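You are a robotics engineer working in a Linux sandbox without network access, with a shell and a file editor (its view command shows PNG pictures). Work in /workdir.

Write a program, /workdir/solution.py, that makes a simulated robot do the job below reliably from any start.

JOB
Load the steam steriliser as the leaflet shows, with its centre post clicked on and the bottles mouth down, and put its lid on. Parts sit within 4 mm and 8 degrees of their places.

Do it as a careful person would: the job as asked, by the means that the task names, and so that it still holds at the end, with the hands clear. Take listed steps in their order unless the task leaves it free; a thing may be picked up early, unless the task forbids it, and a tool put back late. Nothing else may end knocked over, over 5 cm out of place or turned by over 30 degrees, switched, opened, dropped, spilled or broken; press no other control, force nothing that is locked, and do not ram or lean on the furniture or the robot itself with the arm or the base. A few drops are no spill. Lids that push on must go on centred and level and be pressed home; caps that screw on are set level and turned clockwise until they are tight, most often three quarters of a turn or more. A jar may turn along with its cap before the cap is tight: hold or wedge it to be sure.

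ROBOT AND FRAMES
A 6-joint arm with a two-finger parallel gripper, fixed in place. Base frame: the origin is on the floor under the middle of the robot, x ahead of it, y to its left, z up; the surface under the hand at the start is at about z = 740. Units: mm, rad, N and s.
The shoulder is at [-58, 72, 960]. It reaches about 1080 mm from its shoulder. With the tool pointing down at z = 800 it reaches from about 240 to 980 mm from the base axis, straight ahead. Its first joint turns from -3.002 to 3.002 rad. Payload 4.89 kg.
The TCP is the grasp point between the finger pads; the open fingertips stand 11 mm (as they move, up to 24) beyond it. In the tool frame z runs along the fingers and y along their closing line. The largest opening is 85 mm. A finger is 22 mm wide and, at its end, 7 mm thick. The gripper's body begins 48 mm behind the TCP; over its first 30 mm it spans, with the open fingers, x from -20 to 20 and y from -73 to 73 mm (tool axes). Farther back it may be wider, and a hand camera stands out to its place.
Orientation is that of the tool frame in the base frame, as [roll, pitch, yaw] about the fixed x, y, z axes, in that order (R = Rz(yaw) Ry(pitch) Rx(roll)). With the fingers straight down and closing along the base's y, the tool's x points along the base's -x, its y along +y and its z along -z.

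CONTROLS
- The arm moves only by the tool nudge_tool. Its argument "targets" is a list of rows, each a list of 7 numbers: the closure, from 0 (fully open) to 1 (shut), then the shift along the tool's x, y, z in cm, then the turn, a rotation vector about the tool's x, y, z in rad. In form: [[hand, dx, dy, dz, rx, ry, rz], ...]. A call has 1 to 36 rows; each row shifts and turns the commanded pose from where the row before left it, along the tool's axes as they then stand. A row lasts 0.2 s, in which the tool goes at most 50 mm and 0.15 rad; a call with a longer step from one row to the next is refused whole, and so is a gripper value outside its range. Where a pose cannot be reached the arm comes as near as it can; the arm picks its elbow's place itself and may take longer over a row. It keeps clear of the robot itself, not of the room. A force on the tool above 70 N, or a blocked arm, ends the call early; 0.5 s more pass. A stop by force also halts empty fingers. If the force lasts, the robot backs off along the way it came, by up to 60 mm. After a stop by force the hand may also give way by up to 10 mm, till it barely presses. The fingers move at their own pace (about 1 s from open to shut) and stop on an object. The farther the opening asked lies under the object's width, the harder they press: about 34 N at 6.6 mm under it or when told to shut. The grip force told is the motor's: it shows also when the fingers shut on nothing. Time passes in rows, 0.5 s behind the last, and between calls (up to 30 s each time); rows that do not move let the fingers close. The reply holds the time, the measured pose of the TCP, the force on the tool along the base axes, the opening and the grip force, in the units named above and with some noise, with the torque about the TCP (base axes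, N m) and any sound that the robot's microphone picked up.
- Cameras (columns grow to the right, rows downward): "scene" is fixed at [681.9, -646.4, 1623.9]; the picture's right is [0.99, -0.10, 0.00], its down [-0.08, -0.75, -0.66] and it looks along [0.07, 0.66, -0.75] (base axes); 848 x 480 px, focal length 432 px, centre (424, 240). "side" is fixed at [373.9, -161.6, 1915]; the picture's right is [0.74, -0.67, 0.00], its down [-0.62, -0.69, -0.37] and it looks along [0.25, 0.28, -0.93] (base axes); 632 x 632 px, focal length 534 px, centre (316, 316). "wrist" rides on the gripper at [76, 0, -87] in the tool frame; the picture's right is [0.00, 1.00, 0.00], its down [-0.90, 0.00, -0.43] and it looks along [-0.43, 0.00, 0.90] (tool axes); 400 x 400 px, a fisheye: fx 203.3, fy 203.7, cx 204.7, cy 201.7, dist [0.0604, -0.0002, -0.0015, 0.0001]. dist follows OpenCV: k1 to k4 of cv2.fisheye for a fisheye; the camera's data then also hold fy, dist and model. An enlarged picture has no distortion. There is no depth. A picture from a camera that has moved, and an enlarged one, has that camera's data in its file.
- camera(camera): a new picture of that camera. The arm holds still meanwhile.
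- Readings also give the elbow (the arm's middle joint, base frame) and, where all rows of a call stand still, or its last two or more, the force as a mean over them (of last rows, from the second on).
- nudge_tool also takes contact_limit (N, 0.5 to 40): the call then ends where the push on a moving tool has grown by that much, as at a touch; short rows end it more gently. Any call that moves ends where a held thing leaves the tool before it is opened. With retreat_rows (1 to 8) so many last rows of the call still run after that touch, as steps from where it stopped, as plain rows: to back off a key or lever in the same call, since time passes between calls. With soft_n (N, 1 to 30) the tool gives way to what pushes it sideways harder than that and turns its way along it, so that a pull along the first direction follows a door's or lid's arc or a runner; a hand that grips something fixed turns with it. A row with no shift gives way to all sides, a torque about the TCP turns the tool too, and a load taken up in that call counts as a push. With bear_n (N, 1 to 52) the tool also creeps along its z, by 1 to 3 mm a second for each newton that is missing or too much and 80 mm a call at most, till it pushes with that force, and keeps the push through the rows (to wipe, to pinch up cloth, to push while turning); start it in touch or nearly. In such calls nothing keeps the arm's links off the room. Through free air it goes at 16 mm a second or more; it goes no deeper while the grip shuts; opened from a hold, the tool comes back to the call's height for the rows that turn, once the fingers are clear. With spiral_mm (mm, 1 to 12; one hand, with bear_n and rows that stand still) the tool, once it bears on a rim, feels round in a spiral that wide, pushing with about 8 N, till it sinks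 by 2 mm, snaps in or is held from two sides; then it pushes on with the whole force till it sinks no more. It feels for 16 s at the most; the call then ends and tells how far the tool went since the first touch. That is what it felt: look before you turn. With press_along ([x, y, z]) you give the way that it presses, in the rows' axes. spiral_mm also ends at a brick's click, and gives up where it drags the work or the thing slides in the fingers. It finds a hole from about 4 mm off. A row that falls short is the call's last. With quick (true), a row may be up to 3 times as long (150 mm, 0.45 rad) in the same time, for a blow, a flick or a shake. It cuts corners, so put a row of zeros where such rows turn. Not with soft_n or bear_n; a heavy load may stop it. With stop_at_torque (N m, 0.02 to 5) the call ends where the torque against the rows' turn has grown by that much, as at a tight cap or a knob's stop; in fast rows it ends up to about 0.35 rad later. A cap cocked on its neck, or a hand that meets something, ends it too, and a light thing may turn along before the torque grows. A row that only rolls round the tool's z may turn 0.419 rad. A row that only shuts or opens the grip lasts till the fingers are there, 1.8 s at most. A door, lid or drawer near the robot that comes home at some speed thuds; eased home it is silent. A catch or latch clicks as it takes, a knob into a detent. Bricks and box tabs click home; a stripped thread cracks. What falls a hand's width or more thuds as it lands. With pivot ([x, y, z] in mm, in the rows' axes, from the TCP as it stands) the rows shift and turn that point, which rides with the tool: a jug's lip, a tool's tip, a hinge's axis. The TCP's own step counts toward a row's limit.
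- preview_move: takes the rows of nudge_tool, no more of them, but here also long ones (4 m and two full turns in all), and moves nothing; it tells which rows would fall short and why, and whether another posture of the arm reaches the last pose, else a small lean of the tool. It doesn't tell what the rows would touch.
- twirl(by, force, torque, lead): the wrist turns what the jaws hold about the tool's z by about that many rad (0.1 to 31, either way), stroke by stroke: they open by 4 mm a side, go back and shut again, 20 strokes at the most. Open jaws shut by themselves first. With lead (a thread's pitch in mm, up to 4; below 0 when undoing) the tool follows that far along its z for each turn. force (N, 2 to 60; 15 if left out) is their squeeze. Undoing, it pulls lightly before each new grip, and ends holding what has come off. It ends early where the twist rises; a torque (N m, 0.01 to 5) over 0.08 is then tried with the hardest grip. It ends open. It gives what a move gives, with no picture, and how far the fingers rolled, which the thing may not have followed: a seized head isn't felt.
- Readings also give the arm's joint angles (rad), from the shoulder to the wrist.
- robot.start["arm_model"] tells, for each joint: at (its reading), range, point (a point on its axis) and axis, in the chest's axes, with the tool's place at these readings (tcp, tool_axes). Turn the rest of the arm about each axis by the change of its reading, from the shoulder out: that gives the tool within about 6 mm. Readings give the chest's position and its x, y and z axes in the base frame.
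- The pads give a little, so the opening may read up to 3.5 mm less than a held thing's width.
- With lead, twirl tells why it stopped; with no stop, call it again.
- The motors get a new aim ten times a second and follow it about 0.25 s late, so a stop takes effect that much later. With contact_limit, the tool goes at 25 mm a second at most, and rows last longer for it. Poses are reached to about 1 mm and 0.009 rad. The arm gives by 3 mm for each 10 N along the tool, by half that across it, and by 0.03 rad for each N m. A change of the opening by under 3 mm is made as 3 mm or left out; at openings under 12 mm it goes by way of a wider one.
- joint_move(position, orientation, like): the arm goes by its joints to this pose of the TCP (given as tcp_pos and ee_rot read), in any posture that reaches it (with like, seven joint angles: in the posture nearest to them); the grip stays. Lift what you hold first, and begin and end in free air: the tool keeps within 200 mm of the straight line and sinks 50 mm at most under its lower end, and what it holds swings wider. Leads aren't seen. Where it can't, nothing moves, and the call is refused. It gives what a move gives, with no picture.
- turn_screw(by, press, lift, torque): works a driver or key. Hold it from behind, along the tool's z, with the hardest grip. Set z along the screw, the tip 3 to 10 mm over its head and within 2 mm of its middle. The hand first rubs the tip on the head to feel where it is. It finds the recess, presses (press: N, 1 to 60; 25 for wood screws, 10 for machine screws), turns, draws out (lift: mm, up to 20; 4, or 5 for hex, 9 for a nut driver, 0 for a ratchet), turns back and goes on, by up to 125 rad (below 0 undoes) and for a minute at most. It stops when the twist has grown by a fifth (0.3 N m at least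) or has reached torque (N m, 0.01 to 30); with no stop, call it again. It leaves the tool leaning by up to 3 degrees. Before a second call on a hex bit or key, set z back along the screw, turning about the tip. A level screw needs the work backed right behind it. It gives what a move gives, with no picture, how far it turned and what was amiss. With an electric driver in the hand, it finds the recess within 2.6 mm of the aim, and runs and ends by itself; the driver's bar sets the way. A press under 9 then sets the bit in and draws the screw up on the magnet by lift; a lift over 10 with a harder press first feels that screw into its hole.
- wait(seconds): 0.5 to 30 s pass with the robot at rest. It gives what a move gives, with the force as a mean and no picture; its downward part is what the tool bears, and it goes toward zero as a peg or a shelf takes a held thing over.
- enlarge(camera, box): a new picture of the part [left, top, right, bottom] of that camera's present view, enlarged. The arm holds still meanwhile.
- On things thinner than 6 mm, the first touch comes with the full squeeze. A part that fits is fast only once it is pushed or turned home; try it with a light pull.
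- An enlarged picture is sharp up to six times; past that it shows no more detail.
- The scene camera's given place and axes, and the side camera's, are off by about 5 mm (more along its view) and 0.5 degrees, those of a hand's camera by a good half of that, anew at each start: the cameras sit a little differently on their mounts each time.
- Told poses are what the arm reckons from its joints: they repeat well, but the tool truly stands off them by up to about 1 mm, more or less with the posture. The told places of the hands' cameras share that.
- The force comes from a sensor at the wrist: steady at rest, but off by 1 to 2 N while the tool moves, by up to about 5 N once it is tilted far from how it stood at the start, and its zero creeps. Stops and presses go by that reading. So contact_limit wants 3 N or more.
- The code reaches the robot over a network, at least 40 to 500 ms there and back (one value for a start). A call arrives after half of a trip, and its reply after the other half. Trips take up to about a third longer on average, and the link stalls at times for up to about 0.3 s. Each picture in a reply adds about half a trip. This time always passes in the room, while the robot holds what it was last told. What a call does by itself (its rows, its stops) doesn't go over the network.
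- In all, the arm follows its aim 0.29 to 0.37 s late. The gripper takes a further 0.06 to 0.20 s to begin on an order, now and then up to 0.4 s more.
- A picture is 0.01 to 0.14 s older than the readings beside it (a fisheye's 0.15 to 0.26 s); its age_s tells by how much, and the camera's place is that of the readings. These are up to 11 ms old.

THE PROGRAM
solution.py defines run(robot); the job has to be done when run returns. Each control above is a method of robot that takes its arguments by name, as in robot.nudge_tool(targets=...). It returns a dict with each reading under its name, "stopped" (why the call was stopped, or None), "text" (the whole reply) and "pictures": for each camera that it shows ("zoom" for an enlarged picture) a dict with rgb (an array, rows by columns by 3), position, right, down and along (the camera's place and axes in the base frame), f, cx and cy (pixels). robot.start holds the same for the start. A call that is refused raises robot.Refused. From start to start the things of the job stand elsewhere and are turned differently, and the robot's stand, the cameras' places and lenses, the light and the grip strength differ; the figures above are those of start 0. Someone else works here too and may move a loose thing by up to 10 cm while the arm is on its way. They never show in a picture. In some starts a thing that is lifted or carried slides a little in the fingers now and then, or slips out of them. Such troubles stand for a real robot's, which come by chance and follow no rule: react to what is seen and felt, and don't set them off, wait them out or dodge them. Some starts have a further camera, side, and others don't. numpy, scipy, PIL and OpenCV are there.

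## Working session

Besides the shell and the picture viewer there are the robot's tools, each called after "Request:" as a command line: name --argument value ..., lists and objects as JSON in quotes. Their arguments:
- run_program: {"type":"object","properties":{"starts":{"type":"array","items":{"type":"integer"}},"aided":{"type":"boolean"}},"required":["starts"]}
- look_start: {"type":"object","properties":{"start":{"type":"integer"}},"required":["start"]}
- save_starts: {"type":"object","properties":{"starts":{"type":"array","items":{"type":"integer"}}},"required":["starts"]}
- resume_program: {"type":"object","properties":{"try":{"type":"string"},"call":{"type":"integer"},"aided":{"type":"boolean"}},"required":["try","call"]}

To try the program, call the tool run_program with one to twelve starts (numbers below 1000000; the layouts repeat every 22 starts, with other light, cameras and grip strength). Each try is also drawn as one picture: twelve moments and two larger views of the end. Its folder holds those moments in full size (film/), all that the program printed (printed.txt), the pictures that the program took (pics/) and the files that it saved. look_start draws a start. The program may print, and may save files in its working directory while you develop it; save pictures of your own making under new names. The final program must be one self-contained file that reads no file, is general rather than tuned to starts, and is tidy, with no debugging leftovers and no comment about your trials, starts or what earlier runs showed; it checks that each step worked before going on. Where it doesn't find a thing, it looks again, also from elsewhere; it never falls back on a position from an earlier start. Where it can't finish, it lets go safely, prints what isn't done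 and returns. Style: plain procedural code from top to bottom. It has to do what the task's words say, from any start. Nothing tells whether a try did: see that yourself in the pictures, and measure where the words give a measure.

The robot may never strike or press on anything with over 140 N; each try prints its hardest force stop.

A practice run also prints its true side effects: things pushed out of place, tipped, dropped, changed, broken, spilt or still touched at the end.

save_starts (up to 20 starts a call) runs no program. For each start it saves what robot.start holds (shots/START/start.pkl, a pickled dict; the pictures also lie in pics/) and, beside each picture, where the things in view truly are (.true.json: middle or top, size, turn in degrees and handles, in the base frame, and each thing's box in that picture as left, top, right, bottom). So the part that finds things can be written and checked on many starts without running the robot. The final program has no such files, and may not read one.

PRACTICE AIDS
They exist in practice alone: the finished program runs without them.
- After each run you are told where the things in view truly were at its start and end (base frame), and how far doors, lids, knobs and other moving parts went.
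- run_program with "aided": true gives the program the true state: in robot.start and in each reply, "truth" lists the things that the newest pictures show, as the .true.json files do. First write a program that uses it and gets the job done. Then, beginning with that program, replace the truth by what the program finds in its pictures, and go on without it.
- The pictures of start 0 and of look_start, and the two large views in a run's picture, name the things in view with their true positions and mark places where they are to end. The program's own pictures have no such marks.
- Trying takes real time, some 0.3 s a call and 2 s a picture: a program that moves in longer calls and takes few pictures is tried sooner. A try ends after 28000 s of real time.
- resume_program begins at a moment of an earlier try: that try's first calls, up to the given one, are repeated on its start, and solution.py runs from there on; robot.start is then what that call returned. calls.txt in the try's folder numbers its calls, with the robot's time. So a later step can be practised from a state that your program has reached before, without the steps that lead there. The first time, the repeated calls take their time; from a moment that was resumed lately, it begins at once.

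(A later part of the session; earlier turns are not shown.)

```bash
cd /workdir && cat src/p2.py
```

```text
# ---------------------------------------------------------------- the arm and the hand

SHOULDER = np.array([60.0, 0.0, 960.0])
MAST = np.array([-82.0, -171.0])  # on the robot's stand, behind the elbow
UPPER_ARM, FOREARM, SIDE_OFFSET, WRIST_LINK, TOOL_LENGTH = 425.0, 392.0, 134.0, 100.0, 242.0
GAPS = (0, 7.9, 16.8, 25.9, 34, 42.8, 50.9, 60, 68, 76.8, 85.2)
FINGER_HALF_WIDTH = 11.0
OPEN = 85.0


class Trouble(Exception):
    """A step didn't go as planned."""


def closure(gap):
    return float(np.interp(gap, GAPS, np.linspace(1, 0, len(GAPS))))


def fingertip(gap):
    """How far the fingertips stand beyond the TCP at an opening."""
    return float(np.interp(gap, (0, 17, 34.5, 55, 70, 85), (24.2, 24.1, 22.8, 19.8, 16.0, 10.7)))


def hand_pose(point, yaw, tilt=0.0, roll=0.0):
    return np.r_[point, yaw, tilt, roll]


def hand_axes(poses):
    """The tool's x, y and z axes, as rows."""
    yaw, tilt, roll = poses[..., 3], poses[..., 4:5], poses[..., 5:]
    y = np.cos(roll) * heading(yaw + np.pi / 2) + np.sin(roll) * UP
    z = np.sin(tilt) * heading(yaw) + np.cos(tilt) * np.cross(y, heading(yaw))
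    return np.stack([np.cross(y, z), y, z], -2)


def bearing(points):
    return np.arctan2(points[..., 1] - SHOULDER[1], points[..., 0] - SHOULDER[0])


def raised(poses, height):
    return poses + np.r_[0, 0, height, 0, 0, 0]


def backed(poses, distance):
    """Poses drawn back along the fingers."""
    return np.concatenate([poses[..., :3] - distance * hand_axes(poses)[..., 2, :], poses[..., 3:]], -1)


def arm(poses):
    """For each pose: how much room the joints have left (below zero: none), and points along the arm."""
    x, _, z = np.moveaxis(hand_axes(poses), 1, 0)
    wrist = poses[:, :3] - TOOL_LENGTH * z
    away = np.linalg.norm((wrist - SHOULDER)[:, :2], axis=1)
    turn = bearing(wrist) - np.arcsin(SIDE_OFFSET / np.maximum(away, SIDE_OFFSET))
    ahead, side = heading(turn), heading(turn + np.pi / 2)
    link = unit(np.cross(z, side))
    bend = wrist - WRIST_LINK * link
    out, up = ((bend - SHOULDER) * ahead).sum(1), bend[:, 2] - SHOULDER[2]
    reach = np.hypot(out, up)
    lean = np.arctan2(out, up) - np.arccos(np.clip(
        (reach ** 2 + UPPER_ARM ** 2 - FOREARM ** 2) / (2 * reach * UPPER_ARM), -1, 1))
    elbow = SHOULDER + UPPER_ARM * (np.sin(lean)[:, None] * ahead + np.cos(lean)[:, None] * UP)
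    twist = np.arctan2(-(x * np.cross(z, link)).sum(1), -(x * link).sum(1))
    twist = turn - poses[:, 3] + wrap(twist - turn + poses[:, 3])
    from_mast = np.min([np.linalg.norm((elbow + offset * side)[:, :2] - MAST, axis=1) for offset in (-10, 65, 140)], 0)
    room = np.min([(UPPER_ARM + FOREARM - 8 - reach) / 60, (reach - 165) / 40, (away - 200) / 60, (out - 40) / 60,
                   (2.98 - np.abs(twist)) / 0.2, (0.93 - np.abs((z * side).sum(1))) / 0.15, (from_mast - 104) / 25,
                   (lean + 0.5) / 0.1], 0)
    end = bend - SIDE_OFFSET * side
    points = [wrist, bend, (bend + end) / 2, end] + [end + share * (elbow - end) for share in (0.2, 0.4, 0.6)]
    return room, np.stack(points, 1)


def hand_balls(gap):
    """Balls that fill the hand, in tool axes: centres, radii and the clearance that each should have."""
    tip, balls = fingertip(gap), []
    for side in (-1, 1):
        for behind, out, radius, xs in ((3.5, 3.5, 3.5, (-7.5, 0, 7.5)), (11, 5, 5, (-6, 6)), (21, 7.5, 7.5, (-4, 4)),
                                        (33, 11, 11, (0,)), (46, 18, 13, (0,))):
            balls += [(x, side * (gap / 2 + out), tip - behind, radius, 4 + behind / 6) for x in xs]
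        balls += [(0, side * (gap / 4 + 35), -48, 17, 12), (0, side * (gap / 8 + 42), -70, 20, 12),
                  (0, side * 22, -68, 20, 12)]
        balls += [(-44, side * 9, z, 13, 12) for z in (-96, -114)]
    balls += [(0, 0, -68, 20, 12), (82, 0, -98, 20, 15), (55, 0, -112, 18, 15)]
    balls += [(0, 0, z, radius, 15) for z, radius in ((-105, 40), (-130, 42), (-160, 45), (-200, 48))]
    balls = np.array(balls, float)
    return balls[:, :3], balls[:, 3], balls[:, 4]


def surface_points(thing):
    """Points spread over a thing."""
    across = unit(np.cross(thing["axis"], [0.31, 0.95, 0.07]))
    frame = np.array([across, np.cross(thing["axis"], across), thing["axis"]])
    profile = PROFILE[thing["kind"]]
    heights = np.linspace(0, profile[:, 1].max(), int(profile[:, 1].max() / 35) + 2)
    radius = profile[:, 0].max()
    rim = radius * heading(np.linspace(0, 2 * np.pi, int(radius / 5) + 5, endpoint=False))
    return thing["pos"] + (np.r_[rim, rim[::2] / 2][None] + heights[:, None, None] * UP).reshape(-1, 3) @ frame


def free_space(points, things):
    """How far points are from the table, the leaflet and these things, up to 100 mm."""
    flat = points.reshape(-1, 3)
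    space = np.minimum(flat[:, 2] - TABLE, 100)
    if world["leaflet"]:
        space = np.minimum(space, leaflet_distance(flat))
    for thing in things:
        for name, pos in solids(thing):
            low, high = PROFILE[name][:, 1].min(), PROFILE[name][:, 1].max()
            size = np.hypot(PROFILE[name][:, 0].max(), (high - low) / 2)
            near = np.linalg.norm(flat - pos - thing["axis"] * (low + high) / 2, axis=1) < size + space
            space[near] = np.minimum(space[near], solid_distance(name, pos, thing["axis"], flat[near]))
    return space.reshape(points.shape[:-1])


def clearances(poses, gap, things, held=None):
    """For each pose: the joints' room, and the clearance of each ball with the one it should have."""
    centres, radii, wanted = hand_balls(gap)
    if held:
        points = surface_points(held)
        centres, radii, wanted = np.r_[centres, points], np.r_[radii, [0] * len(points)], np.r_[wanted, [15] * len(points)]
    room, links = arm(poses)
    points = np.concatenate([poses[:, None, :3] + centres @ hand_axes(poses), links], 1)
    return room, free_space(points, things) - np.r_[radii, [52] * links.shape[1]], np.r_[wanted, [30] * links.shape[1]]


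def awkwardness(pose_lists, gap, things):
    """A cost for each series of poses: high where the hand is cramped, infinite where it can't be."""
    cost = 0
    for poses in pose_lists:
        if np.all(np.isinf(cost)):
            break
        room, clear, wanted = clearances(poses, gap, things)
        cramped = (np.clip(1 - clear / wanted, 0, 1) ** 2).sum(1) + np.clip(1 - room, 0, 1) ** 2
        cost = cost + np.where((room > 0) & (clear.min(1) > 0.3), cramped, np.inf)
    return cost


# ---------------------------------------------------------------- moving

def take_reading(reply):
    """Keep the tool's measured frame and its hand pose."""
    pos, axes = np.array(reply["tcp_pos"], float), Rotation.from_euler("xyz", reply["ee_rot"]).as_matrix().T
    rough = reply["joint angles"][0] - reply["joint angles"][6]
    yaw = rough + wrap(np.arctan2(-axes[1, 0], axes[1, 1]) - rough)
    tilt = np.arctan2(axes[2] @ heading(yaw), -axes[0] @ heading(yaw))
    world.update(reply=reply, tool=(pos, axes), pose=hand_pose(pos, yaw, tilt, np.arcsin(axes[1, 2])))
    return reply


def in_tool(thing, pos, axes):
    """A thing as placed in the axes of a tool at pos."""
    local = {**thing, "pos": axes @ (thing["pos"] - pos), "axis": axes @ thing["axis"]}
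    if "yaw" in thing:
        local["mark"] = axes @ heading(thing["yaw"])
    return local


def in_room(held, pos, axes):
    """The other way round."""
    thing = {**held, "pos": pos + held["pos"] @ axes, "axis": held["axis"] @ axes}
    if "mark" in thing:
        mark = thing.pop("mark") @ axes
        thing["yaw"] = np.arctan2(mark[1], mark[0])
    return thing


def has_grip():
    return world["reply"]["finger_gap"] > 4 and world["reply"]["finger_force"] > 1.5


def send(steps, **options):
    """Run rows of shifts and turns at the present grip; the last reply."""
    rows = [[world["closure"], *map(float, step)] for step in steps]
    for first in range(0, len(rows), 36):
        reply = take_reading(world["robot"].nudge_tool(targets=rows[first:first + 36], **options))
        notes(reply)  #dev
        world["clicked"] |= "snap" in reply["text"] or "click" in reply["text"]
        if world["held"] and ("left the tool" in str(reply["stopped"]) or not has_grip()):
            lost = in_room(world["held"], *world["tool"])
            log("LOST", lost["kind"], lost["pos"].round(), round(above_table(lost)), reply["finger_gap"], reply["finger_force"])  #dev
            world.update(held=None, doubt=middle_of(lost), aim=world["tool"])
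            raise Trouble(f"the {lost['kind']} slipped out of the fingers")
        if reply["stopped"]:
            world["aim"] = world["tool"]
            if "contact_limit" not in options:
                world["doubt"] = world["pose"][:3]
                raise Trouble("the hand ran into something")
            break
    return reply


def follow(path, **options):
    """Move through poses, one a row. Rows count from the commanded pose, the aim, which is only estimated."""
    (pos, axes), steps = world["aim"], []
    for pose in path:
        following = hand_axes(pose)
        steps.append([*axes @ (pose[:3] - pos) / 10, *Rotation.from_matrix(axes @ following.T).as_rotvec()])
        pos, axes = pose[:3], following
    reply = send(steps + [[0] * 6] * 2, **options)
    miss, twist = world["tool"][0] - pos, Rotation.from_matrix(axes.T @ world["tool"][1]).as_rotvec()
    share = 1 if reply["stopped"] or np.linalg.norm(miss) > 1.3 or np.linalg.norm(twist) > 0.015 else 0.35
    world["aim"] = pos + share * miss, axes @ Rotation.from_rotvec(share * twist).as_matrix()


def straight(start, goal, step):
    count = int(max(np.linalg.norm((goal - start)[:3]) / step, np.linalg.norm((goal - start)[3:]) / 0.08)) + 1
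    return np.linspace(start, goal, count + 1)[1:]


def eased(corners, step):
    """Poses, one a row, along a line through these, setting off and arriving gently."""
    change = np.diff(corners, axis=0)
    rows = np.r_[0, np.cumsum(np.maximum(np.linalg.norm(change[:, :3], axis=1) / step,
                                         np.linalg.norm(change[:, 3:], axis=1) / 0.13))]
    if rows[-1] < 0.02:
        return corners[:0]
    times = rows[-1] * (1 - np.cos(np.linspace(0, np.pi, int(1.6 * rows[-1]) + 3)[1:])) / 2
    return np.array([np.interp(times, rows, column) for column in corners.T]).T


def shift(goal, step=12):
    """Go straight to a pose nearby."""
    for _ in range(3):
        follow(straight(world["pose"], goal, step))
        miss = np.abs(world["pose"] - goal)
        if miss[:3].max() < 1.2 and miss[3:].max() < 0.012:
            return
        log("miss", (world["pose"] - goal).round(3))  #dev
    if miss[:3].max() > 3 or miss[3:].max() > 0.03:
        raise Trouble("the hand fell short")


def feel(goal, force=5):
    """Go straight toward a pose till something is touched; how far short of it the hand stopped."""
    follow(straight(world["pose"], goal, 3), contact_limit=force)
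    return np.linalg.norm((world["pose"] - goal)[:3])


def within_reach(pose):
    """The nearest pose on the same bearing that the arm reaches."""
    moves = np.array(sorted(range(-400, 300, 10), key=abs))
    poses = pose + np.c_[moves[:, None] * heading(bearing(pose)), np.zeros((len(moves), 3))]
    return poses[np.argmax(arm(poses)[0] > 0.05)]


def sweep(start, goal, relief):
    """Poses round the robot from start to goal, and the way gone at each.

    With relief, from 0 to 1, the hand hangs straighter and at an easier distance in between.
    """
    ends = [np.r_[level_distance(pose, SHOULDER), bearing(pose), pose[2:]] for pose in (start, goal)]
    length = np.linalg.norm((ends[1] - ends[0]) * [1, max(ends[0][0], ends[1][0]), 0, 120, 150, 150]) + 200 * relief
    way = np.linspace(*ends, int(length / 15) + 2)
    easy = np.c_[np.clip(way[:, 0], 480, 760), way[:, 1:4], np.zeros((len(way), 2))]
    way += (easy - way) * relief * np.minimum(1.6 * np.sin(np.linspace(0, np.pi, len(way))), 1)[:, None]
    return np.c_[SHOULDER[:2] + way[:, :1] * heading(way[:, 1])[:, :2], way[:, 2:]], np.linspace(0, length, len(way))


def route(start, goal, relief):
    """A sweep at heights that clear everything; None if the arm can't follow it.

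    A held thing stays low, so that it would not fall far. An empty hand stays as high as the higher end.
    """
    scene = world["reply"]["finger_gap"], world["things"], world["held"]
    track, gone = sweep(start, goal, relief)
    levels = np.arange(TABLE, 1320, 12.0)
    poses = np.repeat(track[:, None], len(levels), 1)
    poses[..., 2] = levels
    room, clear, wanted = clearances(poses.reshape(-1, 6), *scene)
    at_start, at_goal = clearances(np.array([start, goal]), *scene)[1] - 1
    needed = np.minimum(wanted + (8 if world["held"] else 25),
                        np.minimum(at_start + gone[:, None] / 3, at_goal + gone[::-1, None] / 3))
    blocked = (clear.reshape(len(track), len(levels), -1) < needed[:, None]).any(2)
    floor = np.where(blocked, levels + 12, TABLE).max(1)
    floor[[0, -1]] = start[2], goal[2]
    track[:, 2] = (floor - 2.5 * np.abs(gone[:, None] - gone)).max(1)
    reached = room.reshape(blocked.shape) > 0.1
    track[1:-1, 2] = np.maximum(track[:, 2], levels[reached.argmax(1)])[1:-1]
    if not world["held"]:
        track[:, 2] = np.maximum(track[:, 2], np.minimum(max(start[2], goal[2]), np.where(reached, levels, 0).max(1)))
    return track if arm(track)[0].min() > min(*arm(np.array([start, goal]))[0], 0) - 0.05 else None


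def travel(goal):
    """Go to a pose on a way that keeps clear of everything."""
    start = world["pose"]
    for relief in (0, 0.5, 1):
        track = route(start, goal, relief)
        if track is not None:
            break
    else:
        log("no way", start.round(2), goal.round(2))  #dev
        raise Trouble("there is no clear way for the hand")
    legs = np.array([start, track[0]]), track, np.array([track[-1], goal])
    follow([*itertools.chain(*(eased(leg, 30 if world["held"] else 46) for leg in legs)), goal])
    if np.linalg.norm((world["pose"] - goal)[:3]) > 8:
        log("short:", world["pose"].round(2), goal.round(2))  #dev
        raise Trouble("the hand fell short")


def set_gap(gap):
    """Drive the fingers to an opening; the opening that they stop at."""
    world["closure"] = closure(gap)
    return send([[0] * 6] * 5)["finger_gap"]
```

```bash
cd /workdir && cat src/p1.py && cat t21.py
```

```text
"""Load the steam steriliser as its leaflet shows, and put its lid on.

Order: rack, post, covers, bottles, deck, teats, rings, cup, soothers, lid.

Every part is a solid of revolution, found by fitting its outline to pictures of
the wrist camera. A thing is a dict with its kind, "pos" (the middle of its lower
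end) and "axis". A hand pose is [x, y, z, yaw, tilt, roll]: the camera looks toward
the yaw, a positive tilt swings the fingers that way, and the roll takes the jaws'
closing line off the level. Units are mm, rad and N, in the base frame.
"""
import itertools

import cv2
import numpy as np
from scipy.ndimage import binary_fill_holes
from scipy.optimize import least_squares
from scipy.spatial.transform import Rotation

# ---------------------------------------------------------------- the parts

TABLE = 740.0
UP = np.array([0.0, 0.0, 1.0])

# (radius, height) from the lower end to the upper one
PROFILE = {name: np.array(points, float) for name, points in {
    "base": [(0, 0), (99, 0), (108, 7), (108, 48), (106.5, 53), (99, 54), (98, 64), (96, 64),
             (95, 50), (0, 50)],
    "rack": [(0, 0), (93.5, 0), (93.5, 4), (0, 4)],
    "stub": [(0, 4), (9.7, 4), (9.7, 22.5), (7, 27.5), (0, 27.5)],
    "peg": [(0, 4), (16.3, 4), (16, 28), (7, 46), (0, 46)],
    "mound": [(0, 4), (24.5, 4), (24.5, 9), (18, 16), (0, 16)],
    "deck": [(0, 0), (92.3, 0), (92.3, 8), (90, 8), (90, 4), (0, 4)],
    "hub": [(0, 4), (13, 4), (13, 31), (0, 31)],
    "plinth": [(0, 4), (18.5, 4), (18.5, 20), (9, 20), (9, 27), (5, 32), (0, 32)],
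    "socket": [(0, 4), (16, 4), (16, 11), (0, 11)],
    "boss": [(0, 4), (16, 4), (14.5, 12), (9, 18.5), (0, 18.5)],
    "lid": [(0, 0), (104, 0), (99, 168), (90, 181), (0, 184)],
    "knob": [(0, 184), (16.6, 184), (16.6, 208), (15, 211), (0, 211)],
    "post": [(0, 0), (16, 0), (16, 3.5), (14, 7.5), (14, 28.5), (11, 36), (11, 104), (15, 110),
             (15, 113), (8, 114), (8, 147), (3.8, 155), (0, 155)],
    "cover": [(0, 0), (26.8, 0), (26.7, 15), (25.5, 28), (21.5, 39), (19, 42), (11, 46.5), (0, 47.5)],
    "bottle": [(0, 0), (19.8, 0), (19.8, 17), (26.8, 25), (26.8, 103), (25, 105.5), (0, 105.5)],
    "bottle side": [(0, 0), (18.6, 0), (18.6, 17), (25, 23), (25, 102.5), (23.5, 104.8), (0, 104.8)],
    "bottle end": [(0, 103), (26.7, 103), (26.7, 103.5), (25, 105.5), (0, 105.5)],
    "teat": [(0, 0), (19, 0), (19, 2.3), (14.6, 2.3), (14.6, 10), (12.6, 15.6), (6.8, 22.2),
             (4.9, 26.7), (5.7, 32.6), (4.1, 35.3), (0, 35.8)],
    "ring": [(0, 0), (26.5, 0), (26.5, 8.2), (24.1, 8.6), (24.1, 18), (22.8, 20.1), (0, 20.1)],
    "cup": [(0, 0), (19.4, 0), (19.4, 2), (18.2, 2), (14.9, 36.7), (0, 36.7)],
    "soother": [(0, 0), (11, 0), (11, 9), (21, 9.5), (21, 11.5), (11.5, 12.5), (11.5, 18), (5.8, 18),
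                (5, 26.5), (7.4, 35.5), (5.5, 41), (0, 42.5)],
}.items()}

# What stands on the trays: the middle piece, and the stations by their angle in degrees
MIDDLE = {"rack": "stub", "deck": "hub", "lid": "knob"}
STATION_RADIUS = 61.0
STATIONS = {
    "rack": {"peg": (90, 210, 330), "mound": (30, 150, 270)},
    "deck": {"plinth": (90, 210, 330), "socket": (30, 150), "boss": (270,)},
}
PLATE = 4.0
HOLES = np.array([(r * np.cos(a), r * np.sin(a), PLATE) for r, angles in (
    (26.0, range(0, 360, 30)), (36.1, range(30, 390, 60)), (79.1, range(30, 390, 60)),
    (84.1, range(22, 382, 60)), (84.1, range(38, 398, 60))) for a in np.radians(angles)])
LEAFLET_HALF_WIDTH, LEAFLET_DEPTH, LEAFLET_HEIGHT = 210.0, 156.0, 252.0

COUNT = {"base": 1, "rack": 1, "deck": 1, "lid": 1, "post": 1, "cover": 3, "bottle": 3,
         "teat": 3, "ring": 3, "cup": 1, "soother": 2}
COLOUR = {"base": "white", "rack": "teal", "deck": "teal", "lid": "teal", "post": "white",
          "cover": "green", "bottle": "white", "teat": "yellow", "ring": "green",
          "cup": "purple", "soother": "yellow"}

# The angles from upright, in degrees, at which a fallen part comes to rest
RESTS = {"post": (90.5,), "cover": (91, 114, 180), "bottle": (90, 180), "teat": (113,), "ring": (104, 180),
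         "cup": (97, 180), "soother": (117,)}

# The robot, its latest reading, the camera's mount and all that has been found
world = {}


def unit(v):
    v = np.asarray(v, float)
    return v / (np.linalg.norm(v, axis=-1, keepdims=True) + 1e-12)


def heading(angle):
    return np.stack([np.cos(angle), np.sin(angle), np.zeros_like(angle)], -1)


def wrap(angle, period=2 * np.pi):
    return (angle + period / 2) % period - period / 2


def level_distance(a, b):
    return float(np.hypot(a[0] - b[0], a[1] - b[1]))


def leaning(lean, azimuth):
    return np.cos(lean) * UP + np.sin(lean) * heading(azimuth)


def lean_of(thing):
    return float(np.arccos(np.clip(thing["axis"][2], -1, 1)))


def shown(thing):
    """The piece of a thing that shows well in pictures: of the clear ones, not all does."""
    if thing["kind"] == "bottle":
        return "bottle end" if lean_of(thing) < 0.3 else "bottle side"
    return "knob" if thing["kind"] == "lid" else thing["kind"]


def middle_of(thing):
    return thing["pos"] + thing["axis"] * PROFILE[shown(thing)][[0, -1], 1].mean()


def size_of(thing):
    profile = PROFILE[shown(thing)]
    return np.hypot(profile[:, 0].max(), np.ptp(profile[:, 1]) / 2)


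def spread(thing):
    """How far a thing reaches out from its middle, on the level."""
    profile = PROFILE[thing["kind"]]
    return np.hypot(profile[:, 0].max(), np.sin(lean_of(thing)) * profile[-1, 1] / 2)


def above_table(thing):
    """The height of a thing's lowest point."""
    lean = lean_of(thing)
    return thing["pos"][2] + (PROFILE[thing["kind"]] @ [-np.sin(lean), np.cos(lean)]).min() - TABLE


def centred(kind, middle, axis=UP):
    """A thing with its middle at a point."""
    thing = {"kind": kind, "pos": np.zeros(3), "axis": axis}
    return {**thing, "pos": middle - middle_of(thing)}


def on_table(kind, middle, axis=UP):
    """A thing that rests on the table with its middle over a point."""
    thing = centred(kind, np.r_[middle[:2], TABLE], axis)
    return {**thing, "pos": thing["pos"] - above_table(thing) * UP}


def station(tray, degrees):
    return tray["pos"] + STATION_RADIUS * heading(tray["yaw"] + np.radians(degrees))


def known(kind):
    return next(thing for thing in world["things"] if thing["kind"] == kind)


def others(thing):
    return [other for other in world["things"] if other is not thing]


def number_of(kind):
    return sum(thing["kind"] == kind for thing in world["things"])


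def loose(kind):
    return [thing for thing in world["things"] if thing["kind"] == kind and "placed" not in thing]


def solids(thing):
    """The (profile name, position) of each round piece that a thing is made of."""
    kind = thing["kind"]
    pieces = [(kind, thing["pos"])]
    if kind in MIDDLE:
        pieces.append((MIDDLE[kind], thing["pos"]))
    if "yaw" in thing:
        pieces += [(name, station(thing, a)) for name, angles in STATIONS[kind].items() for a in angles]
    return pieces


def within(profile, r, z):
    """Whether the points (r, z) lie inside a profile."""
    inside = np.zeros(np.shape(r), bool)
    for (r0, z0), (r1, z1) in zip(profile[:-1], profile[1:]):
        if z0 != z1:
            inside ^= ((z0 <= z) != (z1 <= z)) & (r < r0 + (z - z0) * (r1 - r0) / (z1 - z0))
    return inside


def solid_distance(name, pos, axis, points):
    """Distance of points from a round piece; below zero inside it."""
    profile = PROFILE[name]
    z = (points - pos) @ axis
    r = np.linalg.norm(points - pos - z[:, None] * axis, axis=1)
    step = np.diff(profile, axis=0)
    offset = np.stack([r, z], 1)[:, None] - profile[:-1]
    along = np.clip((offset * step).sum(2) / (step ** 2).sum(1), 0, 1)
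    distance = np.linalg.norm(offset - along[..., None] * step, axis=2).min(1)
    return np.where(within(profile, r, z), -distance, distance)


def leaflet_distance(points):
    """Distance of points from the wedge that the standing leaflet fills."""
    foot, back = world["leaflet"]
    offset = points - foot
    depth, height = offset @ back, offset[:, 2]
    face = unit([-LEAFLET_HEIGHT, LEAFLET_DEPTH])
    front = np.max([depth * face[0] + height * face[1], -depth, height - LEAFLET_HEIGHT], 0)
    beside = np.abs(offset @ np.cross(UP, back)) - LEAFLET_HALF_WIDTH
    return np.where((front > 0) & (beside > 0), np.hypot(front, beside), np.maximum(front, beside))

# offline test of routes from recorded states
import sys,glob,time
args=sys.argv[1:]; sys.argv=['x']
exec(open('kv.py').read().split("if __name__")[0])
def topose(tool,ahead):
    pos,axes=tool; yaw=ahead+wrap(np.arctan2(-axes[1,0],axes[1,1])-ahead)
    return hand_pose(pos,yaw,np.arctan2(axes[2]@heading(yaw),-axes[0]@heading(yaw)),np.arcsin(axes[1,2]))
for s in eval(args[0]):
    K=[k for k in loadk(f'runs/010_start{s}') if k['tag'] in('held','sight')]
    out=[]
    for a,b in zip(K,K[1:]):
        if a['tag']!=b['tag']: continue
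        world.update(things=a['things'],held=a['held'],leaflet=a['leaflet'],reply={'finger_gap':b['gap']})
        A,B=topose(a['tool'],bearing(a['tool'][0])),topose(b['tool'],bearing(b['tool'][0]))
        t0=time.time()
        for relief in (0,0.5,1):
            tr=route(A,B,relief)
            if tr is not None: break
        if tr is None: out.append(f"NONE {a['tag']} {A.round(1)} {B.round(1)} {arm(np.array([A,B]))[0]}"); continue
        legs=np.array([A,tr[0]]),tr,np.array([tr[-1],B]); P=np.array([*itertools.chain(*(eased(l,30 if a['held'] else 46) for l in legs)),B])
        room,clear,wanted=clearances(np.r_[[A],P],b['gap'],world['things'],a['held'])
        sl=(clear-np.minimum(wanted,np.minimum(clear[0],clear[-1]))).min()
        if a['held']:
            hs=[above_table(in_room(a['held'],p[:3],hand_axes(p))) for p in P]
            out.append('%s r%.1f n%d sl%.0f room%.2f h %s %.1fs'%(a['held']['kind'],relief,len(P),sl,room.min(),np.round(hs[::max(len(P)//7,1)]).astype(int),time.time()-t0))
        elif sl<-2 or relief or room.min()<0: out.append('empty r%.1f n%d sl%.0f room%.2f'%(relief,len(P),sl,room.min()))
    print(s,*out,sep='\n  ')
```

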